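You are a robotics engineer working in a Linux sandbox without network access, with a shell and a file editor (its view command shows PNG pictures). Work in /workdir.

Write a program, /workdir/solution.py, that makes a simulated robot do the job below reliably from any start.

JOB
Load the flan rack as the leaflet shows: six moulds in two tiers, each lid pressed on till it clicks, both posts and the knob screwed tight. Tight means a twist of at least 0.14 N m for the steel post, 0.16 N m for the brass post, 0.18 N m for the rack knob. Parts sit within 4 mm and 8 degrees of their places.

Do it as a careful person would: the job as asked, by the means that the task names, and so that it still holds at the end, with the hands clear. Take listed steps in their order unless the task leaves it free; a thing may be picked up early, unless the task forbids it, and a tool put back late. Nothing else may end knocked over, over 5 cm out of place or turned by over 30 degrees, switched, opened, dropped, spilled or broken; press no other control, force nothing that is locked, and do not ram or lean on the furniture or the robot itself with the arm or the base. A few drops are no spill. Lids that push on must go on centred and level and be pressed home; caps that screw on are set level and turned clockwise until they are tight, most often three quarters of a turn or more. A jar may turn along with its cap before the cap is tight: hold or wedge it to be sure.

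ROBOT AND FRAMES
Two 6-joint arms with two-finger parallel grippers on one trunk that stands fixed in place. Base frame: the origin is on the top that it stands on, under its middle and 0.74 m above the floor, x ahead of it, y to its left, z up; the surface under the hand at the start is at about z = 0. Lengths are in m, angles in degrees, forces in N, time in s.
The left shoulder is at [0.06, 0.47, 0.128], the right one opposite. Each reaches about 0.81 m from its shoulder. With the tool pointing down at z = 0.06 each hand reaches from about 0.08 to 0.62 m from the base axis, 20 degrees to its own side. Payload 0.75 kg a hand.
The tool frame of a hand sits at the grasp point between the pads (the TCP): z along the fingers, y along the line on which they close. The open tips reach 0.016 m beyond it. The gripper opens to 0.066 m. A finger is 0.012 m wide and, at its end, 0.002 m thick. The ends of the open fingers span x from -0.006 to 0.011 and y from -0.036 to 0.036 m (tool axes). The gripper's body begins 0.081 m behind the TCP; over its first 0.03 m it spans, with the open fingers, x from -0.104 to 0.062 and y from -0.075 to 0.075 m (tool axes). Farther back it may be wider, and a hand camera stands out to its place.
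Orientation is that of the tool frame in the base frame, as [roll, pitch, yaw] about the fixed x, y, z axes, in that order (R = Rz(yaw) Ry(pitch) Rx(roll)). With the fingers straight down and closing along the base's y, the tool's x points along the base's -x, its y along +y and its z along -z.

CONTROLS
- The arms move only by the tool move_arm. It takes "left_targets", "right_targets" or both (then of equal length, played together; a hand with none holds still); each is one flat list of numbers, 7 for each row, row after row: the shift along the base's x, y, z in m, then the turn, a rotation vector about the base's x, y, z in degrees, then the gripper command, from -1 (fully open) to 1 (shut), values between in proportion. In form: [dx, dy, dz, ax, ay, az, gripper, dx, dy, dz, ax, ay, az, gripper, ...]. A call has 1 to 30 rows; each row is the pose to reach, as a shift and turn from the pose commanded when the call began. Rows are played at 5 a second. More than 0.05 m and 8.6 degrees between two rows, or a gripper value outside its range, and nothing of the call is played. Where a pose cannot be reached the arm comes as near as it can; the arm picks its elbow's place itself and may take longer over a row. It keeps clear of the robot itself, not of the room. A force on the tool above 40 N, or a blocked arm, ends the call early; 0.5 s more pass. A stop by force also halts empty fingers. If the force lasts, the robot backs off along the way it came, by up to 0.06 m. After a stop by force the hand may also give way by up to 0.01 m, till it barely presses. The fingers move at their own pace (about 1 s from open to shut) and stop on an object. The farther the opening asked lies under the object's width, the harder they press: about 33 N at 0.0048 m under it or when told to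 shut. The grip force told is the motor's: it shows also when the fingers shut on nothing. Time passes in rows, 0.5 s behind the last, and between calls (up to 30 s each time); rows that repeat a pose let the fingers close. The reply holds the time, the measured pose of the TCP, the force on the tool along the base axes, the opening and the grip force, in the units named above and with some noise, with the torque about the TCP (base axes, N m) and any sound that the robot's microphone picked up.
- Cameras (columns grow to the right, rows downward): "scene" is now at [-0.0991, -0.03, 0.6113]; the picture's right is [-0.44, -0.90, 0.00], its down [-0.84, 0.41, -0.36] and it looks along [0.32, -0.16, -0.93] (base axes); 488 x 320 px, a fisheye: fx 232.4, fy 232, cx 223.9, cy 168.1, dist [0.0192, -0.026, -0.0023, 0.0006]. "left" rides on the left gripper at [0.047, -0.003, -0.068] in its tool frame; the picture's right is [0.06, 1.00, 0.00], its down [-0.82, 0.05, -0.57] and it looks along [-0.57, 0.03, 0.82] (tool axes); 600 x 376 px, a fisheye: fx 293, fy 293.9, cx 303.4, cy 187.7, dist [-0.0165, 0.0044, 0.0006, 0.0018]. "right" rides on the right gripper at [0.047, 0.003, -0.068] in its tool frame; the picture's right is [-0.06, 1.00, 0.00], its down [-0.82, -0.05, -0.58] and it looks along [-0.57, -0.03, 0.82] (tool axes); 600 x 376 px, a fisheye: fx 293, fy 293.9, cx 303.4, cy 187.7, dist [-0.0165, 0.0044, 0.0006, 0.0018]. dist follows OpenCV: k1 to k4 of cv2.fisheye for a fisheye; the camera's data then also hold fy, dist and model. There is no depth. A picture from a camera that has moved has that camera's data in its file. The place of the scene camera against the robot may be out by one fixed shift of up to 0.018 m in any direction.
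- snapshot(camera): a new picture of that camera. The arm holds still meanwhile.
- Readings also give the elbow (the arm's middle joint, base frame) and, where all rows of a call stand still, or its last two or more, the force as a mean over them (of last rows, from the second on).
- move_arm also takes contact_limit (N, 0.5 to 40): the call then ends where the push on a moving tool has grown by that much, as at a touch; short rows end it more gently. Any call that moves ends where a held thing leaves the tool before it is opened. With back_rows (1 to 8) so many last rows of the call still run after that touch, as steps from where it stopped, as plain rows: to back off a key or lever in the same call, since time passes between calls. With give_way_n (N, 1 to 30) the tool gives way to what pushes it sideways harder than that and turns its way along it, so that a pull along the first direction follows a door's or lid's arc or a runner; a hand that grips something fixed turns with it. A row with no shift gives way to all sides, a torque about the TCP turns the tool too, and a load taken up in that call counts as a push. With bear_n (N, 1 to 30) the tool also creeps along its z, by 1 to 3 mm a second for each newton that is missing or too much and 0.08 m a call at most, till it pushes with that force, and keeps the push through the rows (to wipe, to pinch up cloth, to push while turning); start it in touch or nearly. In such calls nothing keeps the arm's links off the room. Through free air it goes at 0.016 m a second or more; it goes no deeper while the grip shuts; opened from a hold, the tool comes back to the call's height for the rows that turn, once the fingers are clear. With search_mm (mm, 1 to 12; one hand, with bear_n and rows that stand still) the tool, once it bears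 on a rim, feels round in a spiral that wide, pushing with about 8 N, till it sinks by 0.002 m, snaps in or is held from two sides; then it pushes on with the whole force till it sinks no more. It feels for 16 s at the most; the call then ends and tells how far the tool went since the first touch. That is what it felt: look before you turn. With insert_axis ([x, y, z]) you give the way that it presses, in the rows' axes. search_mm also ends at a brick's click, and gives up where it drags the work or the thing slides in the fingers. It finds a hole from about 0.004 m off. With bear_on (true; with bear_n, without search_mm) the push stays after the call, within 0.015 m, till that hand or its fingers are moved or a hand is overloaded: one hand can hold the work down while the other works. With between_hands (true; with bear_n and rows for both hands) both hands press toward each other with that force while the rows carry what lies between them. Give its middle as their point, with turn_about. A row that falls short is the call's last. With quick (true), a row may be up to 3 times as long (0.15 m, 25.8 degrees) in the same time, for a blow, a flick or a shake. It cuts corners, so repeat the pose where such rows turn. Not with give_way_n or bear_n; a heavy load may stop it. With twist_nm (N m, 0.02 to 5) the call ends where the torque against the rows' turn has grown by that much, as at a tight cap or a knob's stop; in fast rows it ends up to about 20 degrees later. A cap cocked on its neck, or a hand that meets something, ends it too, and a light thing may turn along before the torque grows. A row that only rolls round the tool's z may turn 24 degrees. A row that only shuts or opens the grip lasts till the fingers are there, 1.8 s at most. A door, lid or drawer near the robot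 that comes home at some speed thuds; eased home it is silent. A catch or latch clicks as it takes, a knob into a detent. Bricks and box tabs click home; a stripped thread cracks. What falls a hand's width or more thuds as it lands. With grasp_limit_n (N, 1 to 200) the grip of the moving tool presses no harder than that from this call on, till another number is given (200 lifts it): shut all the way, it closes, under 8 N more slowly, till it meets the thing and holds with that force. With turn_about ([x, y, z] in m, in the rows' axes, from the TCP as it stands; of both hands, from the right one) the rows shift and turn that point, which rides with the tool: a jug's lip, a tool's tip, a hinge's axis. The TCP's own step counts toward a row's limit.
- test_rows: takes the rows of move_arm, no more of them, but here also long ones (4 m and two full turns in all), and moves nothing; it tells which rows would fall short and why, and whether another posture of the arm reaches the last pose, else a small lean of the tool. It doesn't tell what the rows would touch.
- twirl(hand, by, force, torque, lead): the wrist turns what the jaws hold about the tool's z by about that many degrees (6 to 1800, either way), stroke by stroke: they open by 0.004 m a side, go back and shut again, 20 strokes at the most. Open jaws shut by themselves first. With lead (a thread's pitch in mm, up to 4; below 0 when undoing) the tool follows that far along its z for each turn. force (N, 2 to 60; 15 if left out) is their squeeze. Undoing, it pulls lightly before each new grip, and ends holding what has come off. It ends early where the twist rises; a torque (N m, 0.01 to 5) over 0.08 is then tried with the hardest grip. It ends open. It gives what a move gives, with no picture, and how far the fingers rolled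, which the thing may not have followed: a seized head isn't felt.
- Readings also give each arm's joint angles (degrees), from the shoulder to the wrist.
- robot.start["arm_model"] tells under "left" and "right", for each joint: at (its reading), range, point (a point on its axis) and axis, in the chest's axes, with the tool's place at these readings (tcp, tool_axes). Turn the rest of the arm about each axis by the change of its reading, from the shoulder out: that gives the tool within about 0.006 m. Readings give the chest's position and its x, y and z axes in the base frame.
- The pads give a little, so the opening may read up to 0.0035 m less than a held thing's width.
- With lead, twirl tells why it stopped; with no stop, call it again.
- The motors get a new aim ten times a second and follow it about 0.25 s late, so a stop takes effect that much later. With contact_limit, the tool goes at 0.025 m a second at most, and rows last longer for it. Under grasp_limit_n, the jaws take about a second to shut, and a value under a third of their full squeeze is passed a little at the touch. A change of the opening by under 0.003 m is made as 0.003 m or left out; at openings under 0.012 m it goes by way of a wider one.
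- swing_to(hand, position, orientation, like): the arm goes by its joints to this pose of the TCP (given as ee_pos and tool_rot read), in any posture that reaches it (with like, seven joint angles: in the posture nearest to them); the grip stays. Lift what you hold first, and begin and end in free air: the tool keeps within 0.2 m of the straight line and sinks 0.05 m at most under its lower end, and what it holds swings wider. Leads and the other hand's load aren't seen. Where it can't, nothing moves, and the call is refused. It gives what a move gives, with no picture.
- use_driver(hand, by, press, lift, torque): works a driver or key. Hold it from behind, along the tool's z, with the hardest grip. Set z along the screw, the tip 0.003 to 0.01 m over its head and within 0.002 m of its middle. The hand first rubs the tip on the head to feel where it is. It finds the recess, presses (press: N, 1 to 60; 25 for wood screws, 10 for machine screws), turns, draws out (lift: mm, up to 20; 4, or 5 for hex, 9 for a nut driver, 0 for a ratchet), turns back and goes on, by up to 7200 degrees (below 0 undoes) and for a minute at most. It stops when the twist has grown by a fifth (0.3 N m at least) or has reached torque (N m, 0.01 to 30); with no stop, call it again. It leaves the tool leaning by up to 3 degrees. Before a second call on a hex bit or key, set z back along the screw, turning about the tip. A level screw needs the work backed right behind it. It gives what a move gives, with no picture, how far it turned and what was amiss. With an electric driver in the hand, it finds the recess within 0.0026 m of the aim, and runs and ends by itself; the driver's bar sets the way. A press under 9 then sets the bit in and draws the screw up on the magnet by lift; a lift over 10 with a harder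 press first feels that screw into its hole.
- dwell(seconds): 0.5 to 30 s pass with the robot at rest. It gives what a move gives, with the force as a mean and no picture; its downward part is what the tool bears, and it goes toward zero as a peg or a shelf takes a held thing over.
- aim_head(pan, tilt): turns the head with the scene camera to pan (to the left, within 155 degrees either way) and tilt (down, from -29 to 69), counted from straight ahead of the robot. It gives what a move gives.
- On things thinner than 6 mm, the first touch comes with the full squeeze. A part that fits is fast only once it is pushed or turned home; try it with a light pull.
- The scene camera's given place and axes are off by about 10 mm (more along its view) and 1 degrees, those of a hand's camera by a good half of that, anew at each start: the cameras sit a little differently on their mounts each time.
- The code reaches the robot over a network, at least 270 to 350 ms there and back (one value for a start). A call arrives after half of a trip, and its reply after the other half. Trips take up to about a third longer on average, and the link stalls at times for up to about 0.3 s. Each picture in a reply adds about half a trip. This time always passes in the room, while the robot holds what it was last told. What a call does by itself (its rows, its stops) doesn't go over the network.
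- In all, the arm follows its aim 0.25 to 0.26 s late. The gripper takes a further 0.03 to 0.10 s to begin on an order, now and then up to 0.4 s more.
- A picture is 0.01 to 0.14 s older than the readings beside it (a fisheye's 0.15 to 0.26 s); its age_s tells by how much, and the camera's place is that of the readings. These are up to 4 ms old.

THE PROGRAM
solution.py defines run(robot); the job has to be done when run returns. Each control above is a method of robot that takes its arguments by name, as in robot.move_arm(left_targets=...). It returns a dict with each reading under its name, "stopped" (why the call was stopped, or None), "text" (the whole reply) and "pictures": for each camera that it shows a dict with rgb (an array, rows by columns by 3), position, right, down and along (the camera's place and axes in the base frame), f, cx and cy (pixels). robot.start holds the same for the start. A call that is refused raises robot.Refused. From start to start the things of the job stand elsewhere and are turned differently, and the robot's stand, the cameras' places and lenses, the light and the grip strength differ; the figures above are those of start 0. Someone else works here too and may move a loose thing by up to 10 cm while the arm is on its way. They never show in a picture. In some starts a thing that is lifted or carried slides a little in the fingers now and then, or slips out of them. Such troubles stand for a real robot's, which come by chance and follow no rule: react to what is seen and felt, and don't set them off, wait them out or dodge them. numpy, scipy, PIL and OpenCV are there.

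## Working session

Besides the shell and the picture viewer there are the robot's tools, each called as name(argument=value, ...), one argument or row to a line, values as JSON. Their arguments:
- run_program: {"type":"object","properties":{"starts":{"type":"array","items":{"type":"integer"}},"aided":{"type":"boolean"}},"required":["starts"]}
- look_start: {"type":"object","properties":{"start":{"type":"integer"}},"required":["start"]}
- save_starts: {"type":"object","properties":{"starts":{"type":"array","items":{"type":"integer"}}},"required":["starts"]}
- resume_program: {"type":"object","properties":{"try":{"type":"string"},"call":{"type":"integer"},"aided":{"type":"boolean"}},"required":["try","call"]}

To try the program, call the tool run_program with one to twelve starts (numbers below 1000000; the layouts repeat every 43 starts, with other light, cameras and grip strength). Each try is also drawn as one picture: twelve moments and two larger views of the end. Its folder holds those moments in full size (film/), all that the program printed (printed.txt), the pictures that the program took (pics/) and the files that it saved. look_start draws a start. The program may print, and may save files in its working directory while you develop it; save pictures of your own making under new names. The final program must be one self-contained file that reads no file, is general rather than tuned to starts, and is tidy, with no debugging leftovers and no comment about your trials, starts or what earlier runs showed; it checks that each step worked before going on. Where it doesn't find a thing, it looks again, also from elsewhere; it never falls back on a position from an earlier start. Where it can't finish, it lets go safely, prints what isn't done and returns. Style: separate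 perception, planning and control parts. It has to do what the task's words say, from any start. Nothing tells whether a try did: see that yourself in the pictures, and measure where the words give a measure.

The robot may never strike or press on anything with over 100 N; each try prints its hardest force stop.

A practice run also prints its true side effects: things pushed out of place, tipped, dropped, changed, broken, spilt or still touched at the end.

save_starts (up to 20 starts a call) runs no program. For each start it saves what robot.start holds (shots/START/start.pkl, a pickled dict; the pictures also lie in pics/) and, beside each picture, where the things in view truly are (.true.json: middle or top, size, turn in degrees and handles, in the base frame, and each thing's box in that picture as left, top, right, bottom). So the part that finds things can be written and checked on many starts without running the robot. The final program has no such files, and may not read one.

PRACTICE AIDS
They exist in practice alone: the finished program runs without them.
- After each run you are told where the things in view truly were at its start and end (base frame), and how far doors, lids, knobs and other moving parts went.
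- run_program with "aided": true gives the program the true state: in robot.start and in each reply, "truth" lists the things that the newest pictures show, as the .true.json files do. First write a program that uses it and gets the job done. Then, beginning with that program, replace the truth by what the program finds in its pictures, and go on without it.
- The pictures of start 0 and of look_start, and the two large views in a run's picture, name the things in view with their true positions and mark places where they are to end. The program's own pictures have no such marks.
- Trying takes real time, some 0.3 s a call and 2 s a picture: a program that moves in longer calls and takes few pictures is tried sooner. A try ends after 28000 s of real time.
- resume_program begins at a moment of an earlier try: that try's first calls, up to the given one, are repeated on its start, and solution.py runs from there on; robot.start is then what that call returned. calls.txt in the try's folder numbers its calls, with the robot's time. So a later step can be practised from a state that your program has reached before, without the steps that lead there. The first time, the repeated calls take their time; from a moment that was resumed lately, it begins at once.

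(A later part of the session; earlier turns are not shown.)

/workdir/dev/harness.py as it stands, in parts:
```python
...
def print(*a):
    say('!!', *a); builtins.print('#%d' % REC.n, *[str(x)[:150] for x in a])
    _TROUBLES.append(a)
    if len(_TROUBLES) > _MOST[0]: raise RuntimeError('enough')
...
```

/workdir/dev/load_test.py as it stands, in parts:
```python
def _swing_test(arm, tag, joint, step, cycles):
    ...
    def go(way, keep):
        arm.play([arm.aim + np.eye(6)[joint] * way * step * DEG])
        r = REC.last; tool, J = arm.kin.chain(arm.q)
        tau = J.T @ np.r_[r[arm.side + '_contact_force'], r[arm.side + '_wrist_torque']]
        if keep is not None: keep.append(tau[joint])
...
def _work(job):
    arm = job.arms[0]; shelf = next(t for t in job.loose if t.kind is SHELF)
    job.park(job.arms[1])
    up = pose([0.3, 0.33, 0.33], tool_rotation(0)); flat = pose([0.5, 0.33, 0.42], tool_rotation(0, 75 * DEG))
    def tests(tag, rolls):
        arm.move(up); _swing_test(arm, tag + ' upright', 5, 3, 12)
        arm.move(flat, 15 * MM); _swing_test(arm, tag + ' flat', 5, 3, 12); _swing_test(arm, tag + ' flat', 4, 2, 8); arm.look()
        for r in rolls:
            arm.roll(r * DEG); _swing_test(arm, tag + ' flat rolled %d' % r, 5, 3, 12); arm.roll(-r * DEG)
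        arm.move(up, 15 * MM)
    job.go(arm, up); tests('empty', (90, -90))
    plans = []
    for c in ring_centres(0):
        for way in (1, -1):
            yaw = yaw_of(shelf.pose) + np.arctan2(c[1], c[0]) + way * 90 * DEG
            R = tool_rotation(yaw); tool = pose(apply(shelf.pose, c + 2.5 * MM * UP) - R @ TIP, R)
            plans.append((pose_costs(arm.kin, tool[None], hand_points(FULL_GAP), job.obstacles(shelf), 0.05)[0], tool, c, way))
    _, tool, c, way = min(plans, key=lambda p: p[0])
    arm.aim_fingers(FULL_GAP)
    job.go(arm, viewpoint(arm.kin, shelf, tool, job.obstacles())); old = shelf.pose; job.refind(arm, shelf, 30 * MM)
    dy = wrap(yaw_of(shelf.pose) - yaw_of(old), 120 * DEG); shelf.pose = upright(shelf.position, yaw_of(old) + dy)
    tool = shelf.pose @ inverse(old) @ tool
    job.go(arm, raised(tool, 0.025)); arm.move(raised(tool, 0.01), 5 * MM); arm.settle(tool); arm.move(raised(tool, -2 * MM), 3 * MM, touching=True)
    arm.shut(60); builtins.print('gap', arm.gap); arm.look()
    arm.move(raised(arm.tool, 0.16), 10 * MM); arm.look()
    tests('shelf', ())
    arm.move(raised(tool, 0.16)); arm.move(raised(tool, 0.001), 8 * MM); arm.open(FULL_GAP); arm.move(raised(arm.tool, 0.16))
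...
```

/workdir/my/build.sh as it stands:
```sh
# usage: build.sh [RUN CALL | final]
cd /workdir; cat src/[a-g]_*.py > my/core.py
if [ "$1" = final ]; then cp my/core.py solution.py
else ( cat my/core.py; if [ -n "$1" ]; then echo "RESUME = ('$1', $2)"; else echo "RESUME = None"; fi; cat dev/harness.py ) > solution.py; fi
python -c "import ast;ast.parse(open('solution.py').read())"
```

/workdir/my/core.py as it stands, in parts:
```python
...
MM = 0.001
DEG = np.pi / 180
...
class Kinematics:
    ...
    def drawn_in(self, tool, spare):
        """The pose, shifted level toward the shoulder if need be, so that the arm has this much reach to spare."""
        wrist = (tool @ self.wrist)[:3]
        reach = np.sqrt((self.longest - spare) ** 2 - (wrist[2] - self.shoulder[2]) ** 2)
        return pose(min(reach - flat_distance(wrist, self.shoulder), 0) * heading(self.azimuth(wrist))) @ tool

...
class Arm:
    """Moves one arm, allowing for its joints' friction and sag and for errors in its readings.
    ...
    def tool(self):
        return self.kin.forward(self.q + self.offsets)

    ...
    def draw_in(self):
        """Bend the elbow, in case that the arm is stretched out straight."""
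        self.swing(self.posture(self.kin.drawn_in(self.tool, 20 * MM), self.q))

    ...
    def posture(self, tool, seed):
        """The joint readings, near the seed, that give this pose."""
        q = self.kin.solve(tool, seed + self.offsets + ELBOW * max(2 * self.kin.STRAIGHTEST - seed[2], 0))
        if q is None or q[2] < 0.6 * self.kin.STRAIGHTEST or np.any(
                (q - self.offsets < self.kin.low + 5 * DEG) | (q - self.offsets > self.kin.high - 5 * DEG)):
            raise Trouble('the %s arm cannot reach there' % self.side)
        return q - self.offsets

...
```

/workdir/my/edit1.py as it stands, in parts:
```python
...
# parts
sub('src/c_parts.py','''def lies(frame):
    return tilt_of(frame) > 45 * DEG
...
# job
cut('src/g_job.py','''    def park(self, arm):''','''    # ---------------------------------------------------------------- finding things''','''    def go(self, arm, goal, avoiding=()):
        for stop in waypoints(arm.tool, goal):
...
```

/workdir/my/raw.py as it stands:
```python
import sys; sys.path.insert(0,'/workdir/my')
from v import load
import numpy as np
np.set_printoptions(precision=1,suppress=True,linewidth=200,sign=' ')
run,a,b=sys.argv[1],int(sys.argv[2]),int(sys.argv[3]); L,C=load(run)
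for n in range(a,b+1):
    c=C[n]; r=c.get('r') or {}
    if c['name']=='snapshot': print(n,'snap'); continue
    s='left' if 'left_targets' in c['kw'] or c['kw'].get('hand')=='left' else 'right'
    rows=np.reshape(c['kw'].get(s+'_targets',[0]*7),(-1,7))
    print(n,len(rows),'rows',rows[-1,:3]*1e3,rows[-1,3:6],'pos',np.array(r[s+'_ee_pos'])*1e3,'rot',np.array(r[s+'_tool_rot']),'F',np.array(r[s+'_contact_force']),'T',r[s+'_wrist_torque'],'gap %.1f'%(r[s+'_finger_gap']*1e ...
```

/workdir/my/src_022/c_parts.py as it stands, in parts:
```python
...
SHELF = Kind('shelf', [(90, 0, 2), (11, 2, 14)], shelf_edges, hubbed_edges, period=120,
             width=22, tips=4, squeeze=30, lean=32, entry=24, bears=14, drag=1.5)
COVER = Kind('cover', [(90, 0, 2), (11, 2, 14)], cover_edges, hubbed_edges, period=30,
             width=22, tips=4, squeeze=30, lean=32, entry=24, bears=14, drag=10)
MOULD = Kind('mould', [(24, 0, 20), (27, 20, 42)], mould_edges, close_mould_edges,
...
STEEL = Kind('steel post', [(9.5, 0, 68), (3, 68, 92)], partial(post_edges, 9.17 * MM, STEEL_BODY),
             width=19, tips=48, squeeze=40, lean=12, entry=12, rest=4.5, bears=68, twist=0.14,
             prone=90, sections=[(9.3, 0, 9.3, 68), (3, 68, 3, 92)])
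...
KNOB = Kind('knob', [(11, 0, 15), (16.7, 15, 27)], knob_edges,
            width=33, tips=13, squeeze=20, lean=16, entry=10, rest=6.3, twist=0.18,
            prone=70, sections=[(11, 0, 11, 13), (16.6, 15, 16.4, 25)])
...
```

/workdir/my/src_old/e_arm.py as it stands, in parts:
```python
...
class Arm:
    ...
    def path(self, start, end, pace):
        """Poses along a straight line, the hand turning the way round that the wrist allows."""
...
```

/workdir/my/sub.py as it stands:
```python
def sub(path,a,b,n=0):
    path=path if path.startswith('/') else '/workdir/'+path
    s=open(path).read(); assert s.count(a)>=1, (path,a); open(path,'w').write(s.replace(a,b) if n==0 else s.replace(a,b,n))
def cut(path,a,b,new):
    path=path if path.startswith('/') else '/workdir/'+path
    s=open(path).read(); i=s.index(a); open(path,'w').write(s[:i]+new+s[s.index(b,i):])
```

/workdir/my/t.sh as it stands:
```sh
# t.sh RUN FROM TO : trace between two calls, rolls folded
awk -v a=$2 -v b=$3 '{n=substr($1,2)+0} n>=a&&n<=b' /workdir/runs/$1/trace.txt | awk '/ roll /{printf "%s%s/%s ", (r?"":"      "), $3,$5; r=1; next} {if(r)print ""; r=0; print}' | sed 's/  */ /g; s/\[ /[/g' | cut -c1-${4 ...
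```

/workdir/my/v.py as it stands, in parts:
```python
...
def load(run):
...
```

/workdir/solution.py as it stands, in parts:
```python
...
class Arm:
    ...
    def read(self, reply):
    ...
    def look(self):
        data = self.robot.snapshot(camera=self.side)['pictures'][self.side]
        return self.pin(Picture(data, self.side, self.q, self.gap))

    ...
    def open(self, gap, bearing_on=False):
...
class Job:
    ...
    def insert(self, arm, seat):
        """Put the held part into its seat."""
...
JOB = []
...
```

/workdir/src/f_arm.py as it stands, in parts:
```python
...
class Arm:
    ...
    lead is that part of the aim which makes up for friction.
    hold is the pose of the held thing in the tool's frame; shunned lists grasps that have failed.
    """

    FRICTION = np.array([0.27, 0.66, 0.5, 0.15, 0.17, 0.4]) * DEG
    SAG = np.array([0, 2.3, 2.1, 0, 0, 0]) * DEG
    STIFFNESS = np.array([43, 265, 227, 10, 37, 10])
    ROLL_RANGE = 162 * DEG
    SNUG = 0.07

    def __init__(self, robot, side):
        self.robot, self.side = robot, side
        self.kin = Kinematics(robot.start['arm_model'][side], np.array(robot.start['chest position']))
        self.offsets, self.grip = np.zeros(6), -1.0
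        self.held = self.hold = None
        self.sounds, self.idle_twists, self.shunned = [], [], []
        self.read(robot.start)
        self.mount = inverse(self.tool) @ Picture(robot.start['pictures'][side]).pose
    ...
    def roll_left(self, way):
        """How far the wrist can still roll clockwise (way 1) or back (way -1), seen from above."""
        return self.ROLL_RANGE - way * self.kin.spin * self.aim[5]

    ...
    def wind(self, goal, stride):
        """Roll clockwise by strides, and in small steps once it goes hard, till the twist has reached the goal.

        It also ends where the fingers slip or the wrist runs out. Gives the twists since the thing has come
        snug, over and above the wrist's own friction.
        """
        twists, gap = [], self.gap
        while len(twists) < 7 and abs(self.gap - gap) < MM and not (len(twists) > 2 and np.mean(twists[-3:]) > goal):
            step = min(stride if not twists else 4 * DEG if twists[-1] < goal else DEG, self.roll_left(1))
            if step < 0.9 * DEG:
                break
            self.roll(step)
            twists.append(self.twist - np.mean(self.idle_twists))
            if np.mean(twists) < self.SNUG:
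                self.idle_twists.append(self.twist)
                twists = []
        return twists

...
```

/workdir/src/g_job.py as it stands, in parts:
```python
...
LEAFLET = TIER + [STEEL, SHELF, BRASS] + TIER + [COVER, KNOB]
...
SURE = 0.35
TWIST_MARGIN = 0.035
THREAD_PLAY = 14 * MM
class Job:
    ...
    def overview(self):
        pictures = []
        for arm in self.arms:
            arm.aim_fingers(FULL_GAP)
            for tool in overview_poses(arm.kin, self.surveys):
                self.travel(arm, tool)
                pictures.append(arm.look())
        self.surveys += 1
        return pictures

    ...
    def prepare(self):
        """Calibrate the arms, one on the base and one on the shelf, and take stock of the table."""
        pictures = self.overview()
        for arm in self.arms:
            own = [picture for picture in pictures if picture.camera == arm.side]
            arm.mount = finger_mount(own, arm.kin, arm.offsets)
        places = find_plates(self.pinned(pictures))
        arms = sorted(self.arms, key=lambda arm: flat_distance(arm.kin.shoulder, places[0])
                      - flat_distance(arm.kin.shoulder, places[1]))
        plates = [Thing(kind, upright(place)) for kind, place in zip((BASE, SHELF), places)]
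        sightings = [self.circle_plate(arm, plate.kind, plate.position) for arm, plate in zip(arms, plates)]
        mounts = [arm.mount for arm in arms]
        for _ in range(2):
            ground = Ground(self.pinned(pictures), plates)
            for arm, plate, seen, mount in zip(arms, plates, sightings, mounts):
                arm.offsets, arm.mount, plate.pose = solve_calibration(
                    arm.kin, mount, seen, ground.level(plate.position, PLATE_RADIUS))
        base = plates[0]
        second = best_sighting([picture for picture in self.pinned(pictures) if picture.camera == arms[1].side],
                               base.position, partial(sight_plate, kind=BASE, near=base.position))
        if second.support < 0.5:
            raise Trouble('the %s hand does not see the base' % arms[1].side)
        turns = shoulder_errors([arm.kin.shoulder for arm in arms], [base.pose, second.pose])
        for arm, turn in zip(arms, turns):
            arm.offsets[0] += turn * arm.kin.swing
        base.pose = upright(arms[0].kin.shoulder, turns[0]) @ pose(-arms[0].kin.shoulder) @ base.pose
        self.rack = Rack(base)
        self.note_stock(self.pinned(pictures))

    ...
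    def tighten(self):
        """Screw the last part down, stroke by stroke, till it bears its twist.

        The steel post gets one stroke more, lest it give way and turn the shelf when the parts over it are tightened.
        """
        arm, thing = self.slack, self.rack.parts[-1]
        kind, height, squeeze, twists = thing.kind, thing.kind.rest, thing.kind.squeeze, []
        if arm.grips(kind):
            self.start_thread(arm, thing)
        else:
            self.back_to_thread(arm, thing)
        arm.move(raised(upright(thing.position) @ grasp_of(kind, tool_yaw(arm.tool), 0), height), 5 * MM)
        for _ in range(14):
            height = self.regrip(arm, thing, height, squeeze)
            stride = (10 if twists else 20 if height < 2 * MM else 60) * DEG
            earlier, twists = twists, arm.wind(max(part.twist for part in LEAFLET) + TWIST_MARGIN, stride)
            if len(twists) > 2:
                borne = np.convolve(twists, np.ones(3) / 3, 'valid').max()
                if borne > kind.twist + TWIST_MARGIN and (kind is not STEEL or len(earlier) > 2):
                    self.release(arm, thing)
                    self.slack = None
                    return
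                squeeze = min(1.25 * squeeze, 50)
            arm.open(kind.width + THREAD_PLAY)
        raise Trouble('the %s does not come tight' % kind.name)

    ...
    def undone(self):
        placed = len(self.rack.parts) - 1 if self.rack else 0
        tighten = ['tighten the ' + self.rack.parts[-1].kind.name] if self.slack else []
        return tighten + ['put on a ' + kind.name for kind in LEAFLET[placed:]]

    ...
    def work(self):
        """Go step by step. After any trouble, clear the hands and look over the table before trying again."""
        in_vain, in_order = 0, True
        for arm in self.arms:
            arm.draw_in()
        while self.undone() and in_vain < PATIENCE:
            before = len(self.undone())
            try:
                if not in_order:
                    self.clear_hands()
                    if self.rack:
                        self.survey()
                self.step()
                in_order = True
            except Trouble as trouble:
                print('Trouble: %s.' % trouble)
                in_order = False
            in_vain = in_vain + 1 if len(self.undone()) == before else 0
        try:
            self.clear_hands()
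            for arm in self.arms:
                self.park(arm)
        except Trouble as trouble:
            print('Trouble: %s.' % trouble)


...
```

```bash
cd /workdir && python - <<'E'
import sys; sys.path.insert(0,'my')
from sub import sub
sub('dev/load_test.py',"    arm = job.arms[0]; shelf","    JOB.append(job); arm = job.arms[0]; shelf")
sub('dev/load_test.py',"    job.go(arm, up); tests('empty', (90, -90))\n","")
sub('dev/load_test.py',"_swing_test(arm, tag + ' flat', 5, 3, 12); _swing_test(arm, tag + ' flat', 4, 2, 8)","_swing_test(arm, tag + ' flat', 5, 3, 20); arm.look(); _swing_test(arm, tag + ' flat', 5, 3, 20); _swing_test(arm, tag + ' flat', 4, 2, 12)")
E
sh my/build.sh 022_start17 65 && cat dev/load_test.py >> solution.py && python -c "import ast;ast.parse(open('solution.py').read())"
```

```text
(no output)
```

resume_program(
  try="022_start17",
  call=65,
  aided=true,
)

```text
start 17: the program ran to its end; ended at 744 s after 554 calls; force stops 0; side effects: none; picture: runs/024_start17/film.png
truly, at the start (base frame, m): flan rack base middle [0.315, -0.076, 0.013], turned -98.0 degrees; flan mould middle [0.233, 0.34, 0.027], turned -90.0 degrees; flan mould middle [0.149, 0.226, 0.021], turned 68.0 degrees; flan mould middle [0.233, 0.16, 0.027], turned -90.0 degrees; flan mould middle [0.298, 0.1, 0.027], turned -90.0 degrees; flan mould middle [0.384, 0.1, 0.027], turned -90.0 degrees; flan mould middle [0.461, 0.108, 0.027], turned -114.0 degrees; rack shelf middle [0.406, 0.282, 0.013], turned -90.0 degrees; rack cover middle [0.406, -0.422, 0.013], turned -90.0 degrees; mould lid middle [0.233, -0.48, 0.017], turned -90.0 degrees; mould lid middle [0.233, -0.39, 0.017], turned -90.0 degrees; mould lid middle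 [0.142, -0.194, 0.011], turned -89.0 degrees; mould lid middle [0.298, -0.24, 0.017], turned -90.0 degrees; mould lid middle [0.384, -0.24, 0.017], turned -90.0 degrees; mould lid middle [0.468, -0.24, 0.017], turned -90.0 degrees; steel post middle [0.312, 0.168, 0.052], turned -90.0 degrees
truly, at the end (base frame, m): flan rack base middle [0.315, -0.076, 0.013], turned -98.0 degrees; flan mould middle [0.233, 0.34, 0.027], turned -90.0 degrees; flan mould middle [0.149, 0.226, 0.021], turned 68.0 degrees; flan mould middle [0.233, 0.16, 0.027], turned -90.0 degrees; flan mould middle [0.298, 0.1, 0.027], turned -90.0 degrees; flan mould middle [0.384, 0.1, 0.027], turned -90.0 degrees; flan mould middle [0.461, 0.108, 0.027], turned -114.0 degrees; rack shelf middle [0.403, 0.283, 0.013], turned -90.0 degrees; rack cover middle [0.406, -0.422, 0.013], turned -90.0 degrees; mould lid middle [0.233, -0.48, 0.017], turned -90.0 degrees; mould lid middle [0.233, -0.39, 0.017], turned -90.0 degrees; mould lid middle [0.142, -0.194, 0.011], turned -89.0 degrees; mould lid middle [0.298, -0.24, 0.017], turned -90.0 degrees; mould lid middle [0.384, -0.24, 0.017], turned -90.0 degrees; mould lid middle [0.468, -0.24, 0.017], turned -90.0 degrees; steel post middle [0.312, 0.168, 0.052], turned -90.0 degrees
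gap 0.0532
shelf upright j 5 mean 0.0043 half -0.0998 se 0.0025 gap 53.2
shelf flat j 5 mean -0.1610 half -0.1001 se 0.0045 gap 53.2
shelf flat j 5 mean -0.1677 half -0.0975 se 0.0044 gap 53.2
shelf flat j 4 mean 0.3495 half -0.1088 se 0.0389 gap 53.2
#619 Not done: put on a mould, put on a mould, put on a mould, put on a lid, put on a lid, put on a lid, put on a steel post, put on a shelf, put on a bras
```

```bash
cd /workdir
cat my/tight.py; python my/tight.py 021; python my/tight.py 020; for r in runs/02[0-2]_start*; do echo $r $(grep "placed" $r/trace.txt | grep -E "z (8[0-9]|7[0-9])\." | sed 's/.*dyaw \([^ ]*\) .*/\1/' | head -1); done
```

```text
import sys,re,glob; sys.path.insert(0,'/workdir/my')
from v import load
for pre in sys.argv[1:]:
  for d in sorted(glob.glob('/workdir/runs/%s*'%pre)):
    run=d.split('/')[-1]; L,C=load(run); print(run)
    lines=open(d+'/trace.txt').read().split('\n'); name=None; seq=[]
    def yaw(n,what):
        for k in range(n,0,-1):
            for t in (C.get(k,{}).get('r') or {}).get('truth',[]):
                if t['name']==what: return t['yaw']
    def nextyaw(n,what):
        for k in range(n,max(C)+1):
            for t in (C.get(k,{}).get('r') or {}).get('truth',[]):
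                if t['name']==what: return t['yaw']
    for l in lines:
        m=re.search(r'=== .* tighten the (\w+)',l)
        if m: name=m[1]
        m=re.match(r'#(\d+) +regrip h (\S+) N (\S+)',l)
        if m: n0=int(m[1]); seq=[]; N=m[3]
        m=re.match(r'#(\d+) +roll (\d+) twist (\S+)',l)
        if m: seq.append((int(m[2]),float(m[3])))
        m=re.match(r'#(\d+) +wound (.*) idle (\S+)',l)
        if m and m[2] not in('[]','0.00'):
            n=int(m[1]); idle=float(m[3]); k=next((i for i,s in enumerate(seq) if s[1]-idle>.07),0)
            dy=lambda w:(lambda a,b:'?' if a is None or b is None else '%.0f'%((b-a+180)%360-180))(yaw(n0,w),nextyaw(n,w))
            print('  %-5s N%s'%(name,N[:2]),' '.join('%d/%.0f'%(a,(b-idle)*100) for a,b in seq[max(k-1,0):][-9:]),'| steel',dy('steel post') if name!='steel' else '','shelf',dy('rack shelf'),'cover',dy('rack cover'),'base',dy('flan rack base'))
021_start10
  steel N40 20/3 20/23 | steel  shelf 0 cover 0 base 0
  steel N40 10/19 4/11 4/19 4/21 4/22 1/15 4/14 | steel  shelf 0 cover 0 base 0
  steel N50 10/19 4/12 4/17 4/18 4/23 1/14 4/16 | steel  shelf 0 cover 0 base 0
  brass N40 20/-1 20/8 4/15 | steel 0 shelf 0 cover 0 base 0
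  brass N40 10/17 4/8 4/9 4/20 4/25 1/21 | steel 0 shelf -1 cover 0 base 0
021_start13
  steel N40 20/-3 20/19 4/21 | steel  shelf 0 cover 0 base 0
  steel N40 10/15 4/18 4/19 4/21 4/22 4/2 4/16 | steel  shelf 0 cover 0 base 0
  steel N50 10/15 4/18 4/19 4/20 4/22 4/9 4/19 | steel  shelf 0 cover 0 base 0
  steel N62 10/18 4/16 4/17 4/17 4/22 1/24 1/25 | steel  shelf 0 cover 0 base 0
  brass N40 20/6 4/16 | steel -1 shelf 0 cover 0 base 0
  brass N40 10/21 4/20 4/17 4/14 4/20 4/25 1/22 | steel 0 shelf -1 cover 0 base 0
  knob  N20 20/5 20/18 4/20 4/23 1/22 | steel 0 shelf -1 cover -6 base 0
021_start14
  steel N40 20/2 20/20 4/25 1/25 | steel  shelf 0 cover 0 base 0
  brass N40 20/6 20/22 1/20 4/18 4/16 4/19 4/20 4/24 | steel -4 shelf -5 cover 0 base 0
  knob  N20 20/-2 20/18 4/19 4/22 1/22 1/22 | steel 0 shelf -1 cover -6 base 0
021_start4
  steel N40 20/-1 20/18 3/20 | steel  shelf 0 cover 0 base 0
  steel N40 10/23 1/22 4/13 4/18 4/19 4/23 1/28 | steel  shelf 0 cover 0 base 0
  brass N40 20/0 20/11 4/16 4/22 1/21 4/23 | steel -1 shelf -1 cover 0 base 0
021_start8
  steel N40 20/4 20/22 1/23 1/20 | steel  shelf 0 cover 0 base 0
  brass N40 20/5 20/20 4/27 1/20 | steel -4 shelf -5 cover 0 base 0
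  knob  N20 20/3 20/15 4/21 4/25 1/20 | steel 0 shelf -1 cover -8 base 0
021_start9
  steel N40 20/-7 20/14 4/18 | steel  shelf 0 cover 0 base 0
  steel N40 10/14 4/15 4/18 4/19 4/20 4/11 4/10 | steel  shelf 0 cover 0 base 0
  steel N50 10/13 4/9 4/16 4/23 1/20 4/11 4/11 | steel  shelf 0 cover 0 base 0
  steel N62 10/21 4/16 4/22 1/15 4/28 | steel  shelf 0 cover 0 base 0
  brass N40 20/-1 20/21 4/19 4/14 4/18 4/22 1/21 4/22 | steel 0 shelf -1 cover 0 base 0
  knob  N20 20/-1 20/15 4/23 1/19 4/26 | steel 0 shelf 0 cover -6 base 0
020_start11
  steel N40 20/17 4/22 1/19 4/22 1/25 1/23 | steel  shelf 0 cover 0 base 0
020_start12
  steel N40 20/6 19/22 | steel  shelf 0 cover 0 base 0
  steel N40 10/16 4/18 4/27 1/24 | steel  shelf 0 cover 0 base 0
  brass N40 20/5 4/15 | steel 0 shelf 0 cover 0 base 0
  brass N40 10/25 1/21 4/25 | steel 0 shelf 0 cover 0 base 0
  knob  N20 20/-2 20/20 4/21 4/23 1/24 | steel 0 shelf -1 cover -8 base 0
runs/020_start11 2.0
runs/020_start12 1.0
runs/021_start10 2.0
runs/021_start13 1.0
runs/021_start14 1.0
runs/021_start4 0.0
runs/021_start8 2.0
runs/021_start9 1.0
runs/022_start10 2.0
runs/022_start15 1.0
runs/022_start17 2.0
runs/022_start18
runs/022_start19 2.0
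runs/022_start4 2.0
```

```bash
cd /workdir && cat > my/simwind.py <<'E'
import numpy as np
rng=np.random.default_rng(0)
def trial(rule,goal,nmean,most,steel):
    brass=min(steel,rng.uniform(.19,.23)); ang=rng.uniform(-20,0)
    def tq(a):  # knob angle past seating -> torque
        t=np.linspace(0,.4,401); A=(t+np.maximum(t-brass,0)+np.maximum(t-steel,0))/.01
        return np.interp(a,A,t)
    off=rng.normal(0,.005)
    for stroke in range(6):
        tw=[]; stride=20 if stroke==0 else 0
        while len(tw)<most and not(len(tw)>=nmean and np.mean(tw[-nmean:])>goal):
            ang+=stride if not tw else rule(tw,goal)
            tw.append(tq(ang)+off+rng.normal(0,.027))
            if np.mean(tw)<.07 and stroke==0: tw=[]
        if np.convolve(tw,np.ones(nmean)/nmean,'valid').max()>goal: break
    return tq(ang),max(tq(ang)-steel,0)/.01,stroke
for name,rule,goal,n,most in (
  ('now',lambda t,g:4 if t[-1]<g else 1,.215,3,7),
  ('mean2',lambda t,g:4 if np.mean(t[-2:])<g-.02 else 1,.215,3,7),
  ('prop',lambda t,g:np.clip((g-np.mean(t[-2:]))/.01,1,4),.215,3,7),
  ('prop4',lambda t,g:np.clip((g-np.mean(t[-2:]))/.01,1,4),.21,4,9),
  ('prop4',lambda t,g:np.clip((g-np.mean(t[-2:]))/.01,1,4),.215,4,9),
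  ('prop5',lambda t,g:np.clip((g-np.mean(t[-2:]))/.01,1,4),.207,5,10),
  ):
    R=np.array([trial(rule,goal,n,most,rng.uniform(.19,.25)) for _ in range(4000)])
    print(name,goal,n,'true',np.percentile(R[:,0],[0.2,1,50,90,99]).round(3),'P<.18 %.4f'%(R[:,0]<.18).mean(),'steel turn',np.percentile(R[:,1],[50,90,99]).round(1),'strokes',R[:,2].mean().round(2))
E
python my/simwind.py
```

```text
now 0.215 3 true [0.2   0.205 0.235 0.252 0.265] P<.18 0.0000 steel turn [1.4 4.  5.9] strokes 0.06
mean2 0.215 3 true [0.195 0.202 0.232 0.248 0.261] P<.18 0.0000 steel turn [1.1 3.5 5.3] strokes 0.09
prop 0.215 3 true [0.197 0.204 0.23  0.246 0.258] P<.18 0.0000 steel turn [1.1 3.3 5. ] strokes 0.11
prop4 0.21 4 true [0.198 0.204 0.23  0.246 0.259] P<.18 0.0000 steel turn [1.1 3.2 5. ] strokes 0.02
prop4 0.215 4 true [0.203 0.206 0.233 0.249 0.262] P<.18 0.0000 steel turn [1.3 3.6 5.4] strokes 0.04
prop5 0.207 5 true [0.203 0.207 0.231 0.247 0.261] P<.18 0.0000 steel turn [1.2 3.4 5. ] strokes 0.01
```

```bash
cd /workdir && python - <<'E'
import sys; sys.path.insert(0,'my')
from sub import sub
sub('src/f_arm.py','''            step = min(stride if not twists else 4 * DEG if twists[-1] < goal else DEG, self.roll_left(1))
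''','''            step = np.clip((goal - np.mean(twists[-2:])) / self.THREAD_STIFFNESS, DEG, 4 * DEG) if twists else stride
            step = min(step, self.roll_left(1))
''')
sub('src/f_arm.py','''    SNUG = 0.07
''','''    SNUG, THREAD_STIFFNESS = 0.07, 0.01 / DEG
''')
sub('src/g_job.py','TWIST_MARGIN = 0.035','TWIST_MARGIN = 0.03')
sub('src/g_job.py','''        The steel post gets one stroke more, lest it give way and turn the shelf when the parts over it are tightened.
        """
        arm, thing = self.slack, self.rack.parts[-1]
        kind, height, squeeze, twists = thing.kind, thing.kind.rest, thing.kind.squeeze, []
''','''        The knob's twist passes through both posts, so they get as much. The steel post gets more still,
        and a second stroke, lest it give way later and turn the shelf.
        """
        arm, thing = self.slack, self.rack.parts[-1]
        kind, height, squeeze, twists = thing.kind, thing.kind.rest, thing.kind.squeeze, []
        goal = KNOB.twist + TWIST_MARGIN * (2 if kind is STEEL else 1)
''')
sub('src/g_job.py',"arm.wind(max(part.twist for part in LEAFLET) + TWIST_MARGIN, stride)","arm.wind(goal, stride)")
sub('src/c_parts.py',"bears=14, drag=1.5)","bears=14, drag=2.5)")
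sub('src/c_parts.py',"bears=14, drag=10)","bears=14, drag=8.5)")
E
sh my/t.sh 022_start19 220 240 220; python my/raw.py 022_start19 224 234
python - <<'E'
import sys; sys.path.insert(0,'/workdir/my')
from v import load
import numpy as np
L,C=load('022_start15'); last=None
for n in sorted(C):
    for t in (C[n].get('r') or {}).get('truth',[]):
        if t['name']=='flan rack base':
            cur=(t['centre'][0],t['centre'][1],t['yaw'])
            if cur!=last: print(n,cur)
            last=cur
E
```

```text
#220 sight lid shot 220 sup 0.65 57 d [-0.1 -0.3 0.4] [0.2 -0.3 -0. ]
#221 settle n 0 [-0.7 0.6] z 13.92 tilt [-0.2 -0.1] elbow 104
#228 settle n 6 [-0.8 -0.5] z -0.11 tilt [-0.5 0.2] elbow 105
#230 > move_arm stops so far: 1, the hardest at 40 N | stopped in row 2 (right hand): the force on the tool passed its limit at 40 N (the readings are from after the stop); the commanded pose is now the measured one
#230 !! Trouble: the right arm was stopped: stopped in row 2 (right hand): the force on the tool passed its limit at 40 N (the readings are from after the stop); the commanded pose is now the measured one.
#231 > swing_to stops so far: 1, the hardest at 40 N
#232 > move_arm stops so far: 1, the hardest at 40 N
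#233 > move_arm stops so far: 1, the hardest at 40 N
#234 > move_arm stops so far: 1, the hardest at 40 N
#235 > move_arm stops so far: 1, the hardest at 40 N
#237 > move_arm stops so far: 1, the hardest at 40 N
#239 > move_arm stops so far: 1, the hardest at 40 N
224 2 rows [-0.2 -1.1 -0. ] [-0.3  0.1  0.1] pos [ 386.5 -235.6   30.5] rot [-178.7    0.1 -137.3] F [ 2.4  2.2 -0.4] T [-0.02, 0.12, -0.12] gap 33.6 
225 2 rows [-0.4 -1.1 -0. ] [-0.3  0.1  0.1] pos [ 385.5 -238.    30.6] rot [-178.4   -0.6 -137.1] F [ 2.5  1.5 -1.6] T [0.14, -0.06, -0.03] gap 33.6 
226 2 rows [ 0.5  1.5  0. ] [ 0.4 -0.1 -0.2] pos [ 387.  -237.1   30.5] rot [-178.4   -0.1 -137.1] F [ 3.3  2.6 -1.2] T [-0.12, 0.08, -0.01] gap 33.6 
227 2 rows [-1.4  0.  -0.1] [ 0.   0.4 -0.2] pos [ 385.7 -237.    30.5] rot [-178.7   -0.3 -137.1] F [ 1.6  2.3 -1.1] T [0.05, -0.15, -0.06] gap 33.6 
228 2 rows [ 1.4  0.5  0.1] [ 0.1 -0.4  0.1] pos [ 385.4 -237.2   30.6] rot [-178.7   -0.4 -137.2] F [-0.7  0.6 -2. ] T [0.05, -0.13, -0.08] gap 33.6 
229 1 rows [-0.7 -0.7 -0.4] [-0.1  0.2  0.2] pos [ 385.5 -237.2   30.7] rot [-178.7   -0.3 -137.2] F [ 3.3  2.9 -0.5] T [-0.07, 0.1, -0.04] gap 33.6 
230 3 rows [ 0.  0.  0.] [ 0.  0.  0.] pos [ 386.6 -236.7   31.8] rot [-178.7    0.  -137.2] F [ 1.4  2.2  0.9] T [-0.07, 0.11, -0.02] gap 15.7 
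231 1 rows [ 0.  0.  0.] [ 0  0  0] pos [ 385.9 -237.    31.9] rot [-178.8   -0.2 -137.2] F [-2.5 -2.1  0.2] T [0.04, -0.1, -0.04] gap 15.7 
232 2 rows [ 0.  0.  0.] [ 0.  0.  0.] pos [ 385.8 -237.1   32. ] rot [-178.8   -0.3 -137.2] F [-4.5 -3.2 -1.5] T [0.03, -0.08, -0.02] gap 29.7 
233 7 rows [  1.5   0.7  37.7] [ 0.4 -0.6 -0.1] pos [ 386.4 -236.8   63.2] rot [-178.7   -0.1 -137.3] F [ 1.4  1.7 -5.7] T [0.02, -0.16, -0.07] gap 29.7 
234 15 rows [-170.1 -137.4  168.6] [  1.7   0.5 -41.6] pos [ 220.7 -370.8  239.9] rot [-179.2    1.1 -178.3] F [ 0.5  0.7 -2.9] T [0.03, -0.12, 0.09] gap 29.7 
1 (0.296, -0.062, -94.0)
312 (0.295, -0.062, -94.0)
314 (0.296, -0.062, -95.0)
512 (0.295, -0.062, -95.0)
931 (0.299, -0.067, -99.0)
```

```bash
cd /workdir && sh my/t.sh 022_start15 895 945 200; python my/raw.py 022_start15 915 932 | cut -c1-200
```

```text
#898 settle n 4 [0.3 0.4] z -0.44 tilt [0.1 -0.1] elbow 107
#900 shut gap 32.40 N 19.50
#901 took right knob at [417.5 -302.9 4.8] lean 0 yaw 20 cost 0 
#903 sight_held knob shot 903 sup 0.79 34 d [0.4 1. -0.7] [0.1 0.2 -0. ]
#903 sight_rack rack shot 903 sup 0.75 77 d [-0.2 -0.4 -0.1] [-0. 0. -0.4]
#910 settle n 6 [-0.1 -0.9] z 18.85 tilt [1.5 -1.3] elbow 63
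#911 dip -26.25 [-1. -0.7] z -3.76 n 1 bias -0.15
#911 lowered [-0.6 0.1 6.2] [] 
#912 sight_held knob shot 912 sup 0.84 36 d [-0.1 0.2 -0.1] [0.9 0.2 -0. ]
#912 sight_rack rack shot 912 sup 0.80 72 d [-0.1 0.2 -0. ] [-0.3 0.1 0.7]
#912 on stud True [-1.5 -0. 6.2] 
#912 === t 1632 cpu 67 tighten the knob 1
#913 swivel 150.00 foot moved [0.1 0.1 -0.3]
 -102/-0.07 -102/-0.03 -102/-0.07 
#919 sight knob shot 919 sup 0.87 48 d [-1.1 -1.3 0.2] [0.2 0.5 -0. ]
#925 settle n 6 [-0.8 -1.2] z 0.93 tilt [-0.5 0.2] elbow 64
#927 shut gap 32.40 N 17.40
#927 regrip h 6.46 N 20 | plate true [296. -62.] z 152.0 tilt 0 yaw -115.0 r 1.0 ang -55.0 dyaw 10.0 base [295. -62.] -95.0
 60/0.16 4/0.13 60/0.12 60/0.13 60/0.07 60/0.13 21/0.13 
#934 wound [] idle 0.09
 -108/-0.05 -108/-0.08 -108/-0.09 
#940 sight knob shot 940 sup 0.86 48 d [3.5 -5. -1.4] [0.3 0.6 -0. ]
#942 settle n 1 [-0.4 -0. ] z 1.05 tilt [0.3 0. ] elbow 65
#944 shut gap 32.40 N 18.80
#944 regrip h 5.03 N 20 | plate true [300. -67.] z 152.0 tilt 0 yaw -120.0 r 1.0 ang -51.0 dyaw 9.0 base [299. -67.] -99.0
 60/0.10 
915 2 rows [-4.4 -2.6 12.9] [ 1.4 -0.7  0.3] pos [292.8 -60.9 203.8] rot [-177.7   -2.    93.4] F [  7.2  11.3   4.4] T [0.08, -0.05, 0.1] gap 47.4 
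916 6 rows [ 0.  0.  0.] [  2.3  -6.5 102.2] pos [292.3 -62.9 204.8] rot [ 177.7   -1.7 -164.4] F [ 1.3  4.7  0. ] T [0.06, -0.08, -0.07] gap 47.4 
917 6 rows [ 0.  0.  0.] [  2.3  -6.5 102.2] pos [292.3 -62.5 205.1] rot [178.9   2.7 -61.9] F [ 1.8  3.6 -0.9] T [-0.03, -0.07, -0.03] gap 47.4 
918 6 rows [ 0.  0.  0.] [  2.3  -6.5 102.2] pos [292.1 -61.4 205.4] rot [-176.9    0.3   40.5] F [  5.5  10.2   3. ] T [-0.06, 0.0, -0.07] gap 47.4 
919 snap
920 2 rows [ 4.1 -0.4 -2.9] [-0.5 -0.2  0.1] pos [292.3 -63.3 205.3] rot [-177.2    0.6   41. ] F [-4.1 -5.4 -3.9] T [0.08, -0.01, -0.03] gap 47.4 
921 2 rows [ 0.7  0.3  0. ] [ 0.1 -0.2 -0. ] pos [293.5 -63.1 205.6] rot [-177.3    0.3   41. ] F [-2.6 -4.1 -2.3] T [-0.03, 0.09, -0.06] gap 47.4 
922 2 rows [-0.8 -0.4 -0. ] [-0.1  0.2  0. ] pos [293.7 -63.  205.7] rot [-177.3    0.3   41. ] F [-2.9 -3.6 -2.3] T [-0.01, 0.11, -0.07] gap 47.4 
923 2 rows [-1.2 -0.3 -0. ] [-0.1  0.4  0. ] pos [292.8 -64.7 207.1] rot [-177.5    0.7   41. ] F [-5.5 -9.3 -5.5] T [0.02, -0.1, -0.07] gap 47.4 
924 2 rows [-0.1  1.2  0.1] [ 0.3  0.   0. ] pos [293.6 -61.7 206.4] rot [-177.    0.   41.] F [ 4.4  8.3  3.8] T [-0.11, -0.02, -0.06] gap 47.4 
925 2 rows [-0.6 -2.  -0.1] [-0.6  0.2  0. ] pos [292.  -64.6 206. ] rot [-177.3    0.9   41.4] F [-1.3 -0.6 -0.8] T [0.03, -0.09, -0.01] gap 47.4 
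926 1 rows [-2.  -1.5  2.2] [ 0.   0.   0.5] pos [291.8 -65.  205.3] rot [-177.3    1.    41.7] F [  7.   10.8   4.2] T [-0.06, 0.03, -0.1] gap 47.4 
927 3 rows [ 0.  0.  0.] [ 0.  0.  0.] pos [291.1 -65.1 204.4] rot [-177.3    1.1   41.8] F [ 4.4  9.2  0.4] T [-0.07, -0.04, -0.09] gap 32.4 
928 3 rows [ 0.  0.  0.] [ -1.8   2.9 -59.9] pos [290.6 -63.4 204.3] rot [-179.1    3.   -17.8] F [ 4.1  8.5 -0.6] T [-0.07, 0.19, 0.17] gap 32.4 
929 1 rows [ 0.  0.  0.] [-0.1  0.2 -4. ] pos [290.7 -63.3 204.3] rot [-179.3    3.1  -21.6] F [ 3.5  8.7  0.1] T [-0.05, 0.14, 0.14] gap 32.4 
930 3 rows [ 0.  0.  0.] [ -1.8   2.9 -59.9] pos [292.1 -63.7 204.4] rot [177.9   2.1 -81.5] F [ 1.3  3.2  0. ] T [0.03, 0.17, 0.12] gap 32.4 
931 3 rows [ 0.  0.  0.] [ -1.8   2.9 -59.9] pos [297.5 -67.6 204.1] rot [ 177.8   -0.7 -142.5] F [ 5.7  4.5 -0.4] T [0.16, 0.16, 0.13] gap 32.4 
932 3 rows [ 0.  0.  0.] [ -1.8   2.9 -59.9] pos [298.  -69.3 203.9] rot [-180.    -2.3  157.7] F [ 0.4 -4.9 -3.1] T [0.32, -0.16, 0.06] gap 32.4 
```

```bash
cd /workdir && sh my/build.sh && python my/dry.py 0 3 && python - <<'E'
import pickle,sys
sys.path.insert(0,'my')
from core import *
np.set_printoptions(precision=3,suppress=True,linewidth=200)
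class R:
    class Refused(Exception): pass
    def swing_to(**k): print(k); raise R.Refused()
for s in (0,3,7,18):
    R.start=pickle.load(open('shots/%d/start.pkl'%s,'rb'))
    a=Arm(R,'left'); print(s,a.q/DEG,a.tool[:3,3]); a.draw_in()
    for el in (11,8,4):
        a.q[2]=el*DEG; print(a.posture(a.kin.drawn_in(a.tool,20*MM),a.q)/DEG) if s==18 else 0
E
tail -3 solution.py
```

```text
0 cpu 16 t 859 moL*0/0 moR0/0 moL0/0 moL12/40 liR0/76 liR0/76 liR0/76 stL*0/0 stR0/38 shL12/48 brR0/0 moL*0/0 moR0/1 moL0/4 moL*0/0 moR0/0 liR0/76 liR0/79 liR0/87 coR0/5 knR0/0
3 cpu 18 t 912 moR16/48 moL*0/0 moR0/0 moL4/12 liR4/88 liR0/76 liR0/76 stL*0/0 stR0/39 shL*0/0 shR0/6 brR0/1 moL*0/0 moR8/48 moL*0/0 moR0/0 moL8/33 liR12/112 liR0/79 liR8/102 coR0/8 knR0/12
0 [-0.153 -3.675 99.374 -0.011 85.548 -0.393] [0.394 0.471 0.202]
{'hand': 'left', 'position': [0.3956927046652677, 0.4708037662353757, 0.20950099759408541], 'orientation': [179.99141502706973, 0.186971017790174, 179.80008084850564], 'like': [-0.1533339807258362, -4.4445142633695065, 0.0, 98.75630576669967, -0.011124742549326924, 85.54788700301978, -0.3933419005084825]}
3 [ 64.6  46.9  19.2   0.1 115.3  64. ] [ 0.287 -0.008  0.211]
{'hand': 'left', 'position': [0.2773213353935511, 0.011655303287309706, 0.22464883645081268], 'orientation': [-179.62442433188463, 0.12653305675844656, 179.40002307963624], 'like': [64.59993390325575, 34.01619361970585, 0.0, 40.29564244514502, 0.09346490830591776, 105.31855191881085, 63.982449841298575]}
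7 [ 64.294  43.111  26.469   0.101 111.682  63.88 ] [ 0.288 -0.003  0.211]
{'hand': 'left', 'position': [0.2800494179952292, 0.012285191407951439, 0.2248063813763557], 'orientation': [-179.50912218466286, 0.1797542390459692, 179.5941666743974], 'like': [64.29376251721241, 34.03297536631047, 0.0, 40.273564031049894, 0.0971855209239111, 105.183506524675, 63.86797322255802]}
18 [ 64.7  50.5  12.4   0.1 118.3  64.2] [ 0.287 -0.011  0.21 ]
{'hand': 'left', 'position': [0.2772048657218219, 0.009906524305087126, 0.22348381459400135], 'orientation': [-179.43980103609903, 0.21872157406532972, 179.49697859292098], 'like': [64.69990947837755, 34.19102311833781, 0.0, 40.272143134356696, 0.09051718825698345, 104.96186739717048, 64.17579318809788]}
[ 64.7    34.637  40.875   0.09  104.288  64.175]
[ 64.7    33.096  40.875   0.09  102.828  64.172]
[ 64.7    31.082  40.876   0.089 100.843  64.169]
    except Exception: say(traceback.format_exc()); builtins.print(traceback.format_exc()[-600:])
    finally:
        say('end t %.0f cpu %.0f' % (REC.t, time.process_time())); LOGF.close(); TRACE.close()
```

```bash
cd /workdir && python - <<'E'
import sys; sys.path.insert(0,'my')
from sub import sub
sub('src/g_job.py','''        for arm in self.arms:
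            arm.draw_in()
        while self.undone()''','''        while self.undone()''')
sub('src/g_job.py','''        pictures = self.overview()
        for arm in self.arms:
            own =''','''        for arm in self.arms:
            arm.draw_in()
        pictures = self.overview()
        for arm in self.arms:
            own =''')
E
sh my/build.sh && grep -n "draw_in" solution.py
```

```text
1418:    def draw_in(self):
1704:            arm.draw_in()
```

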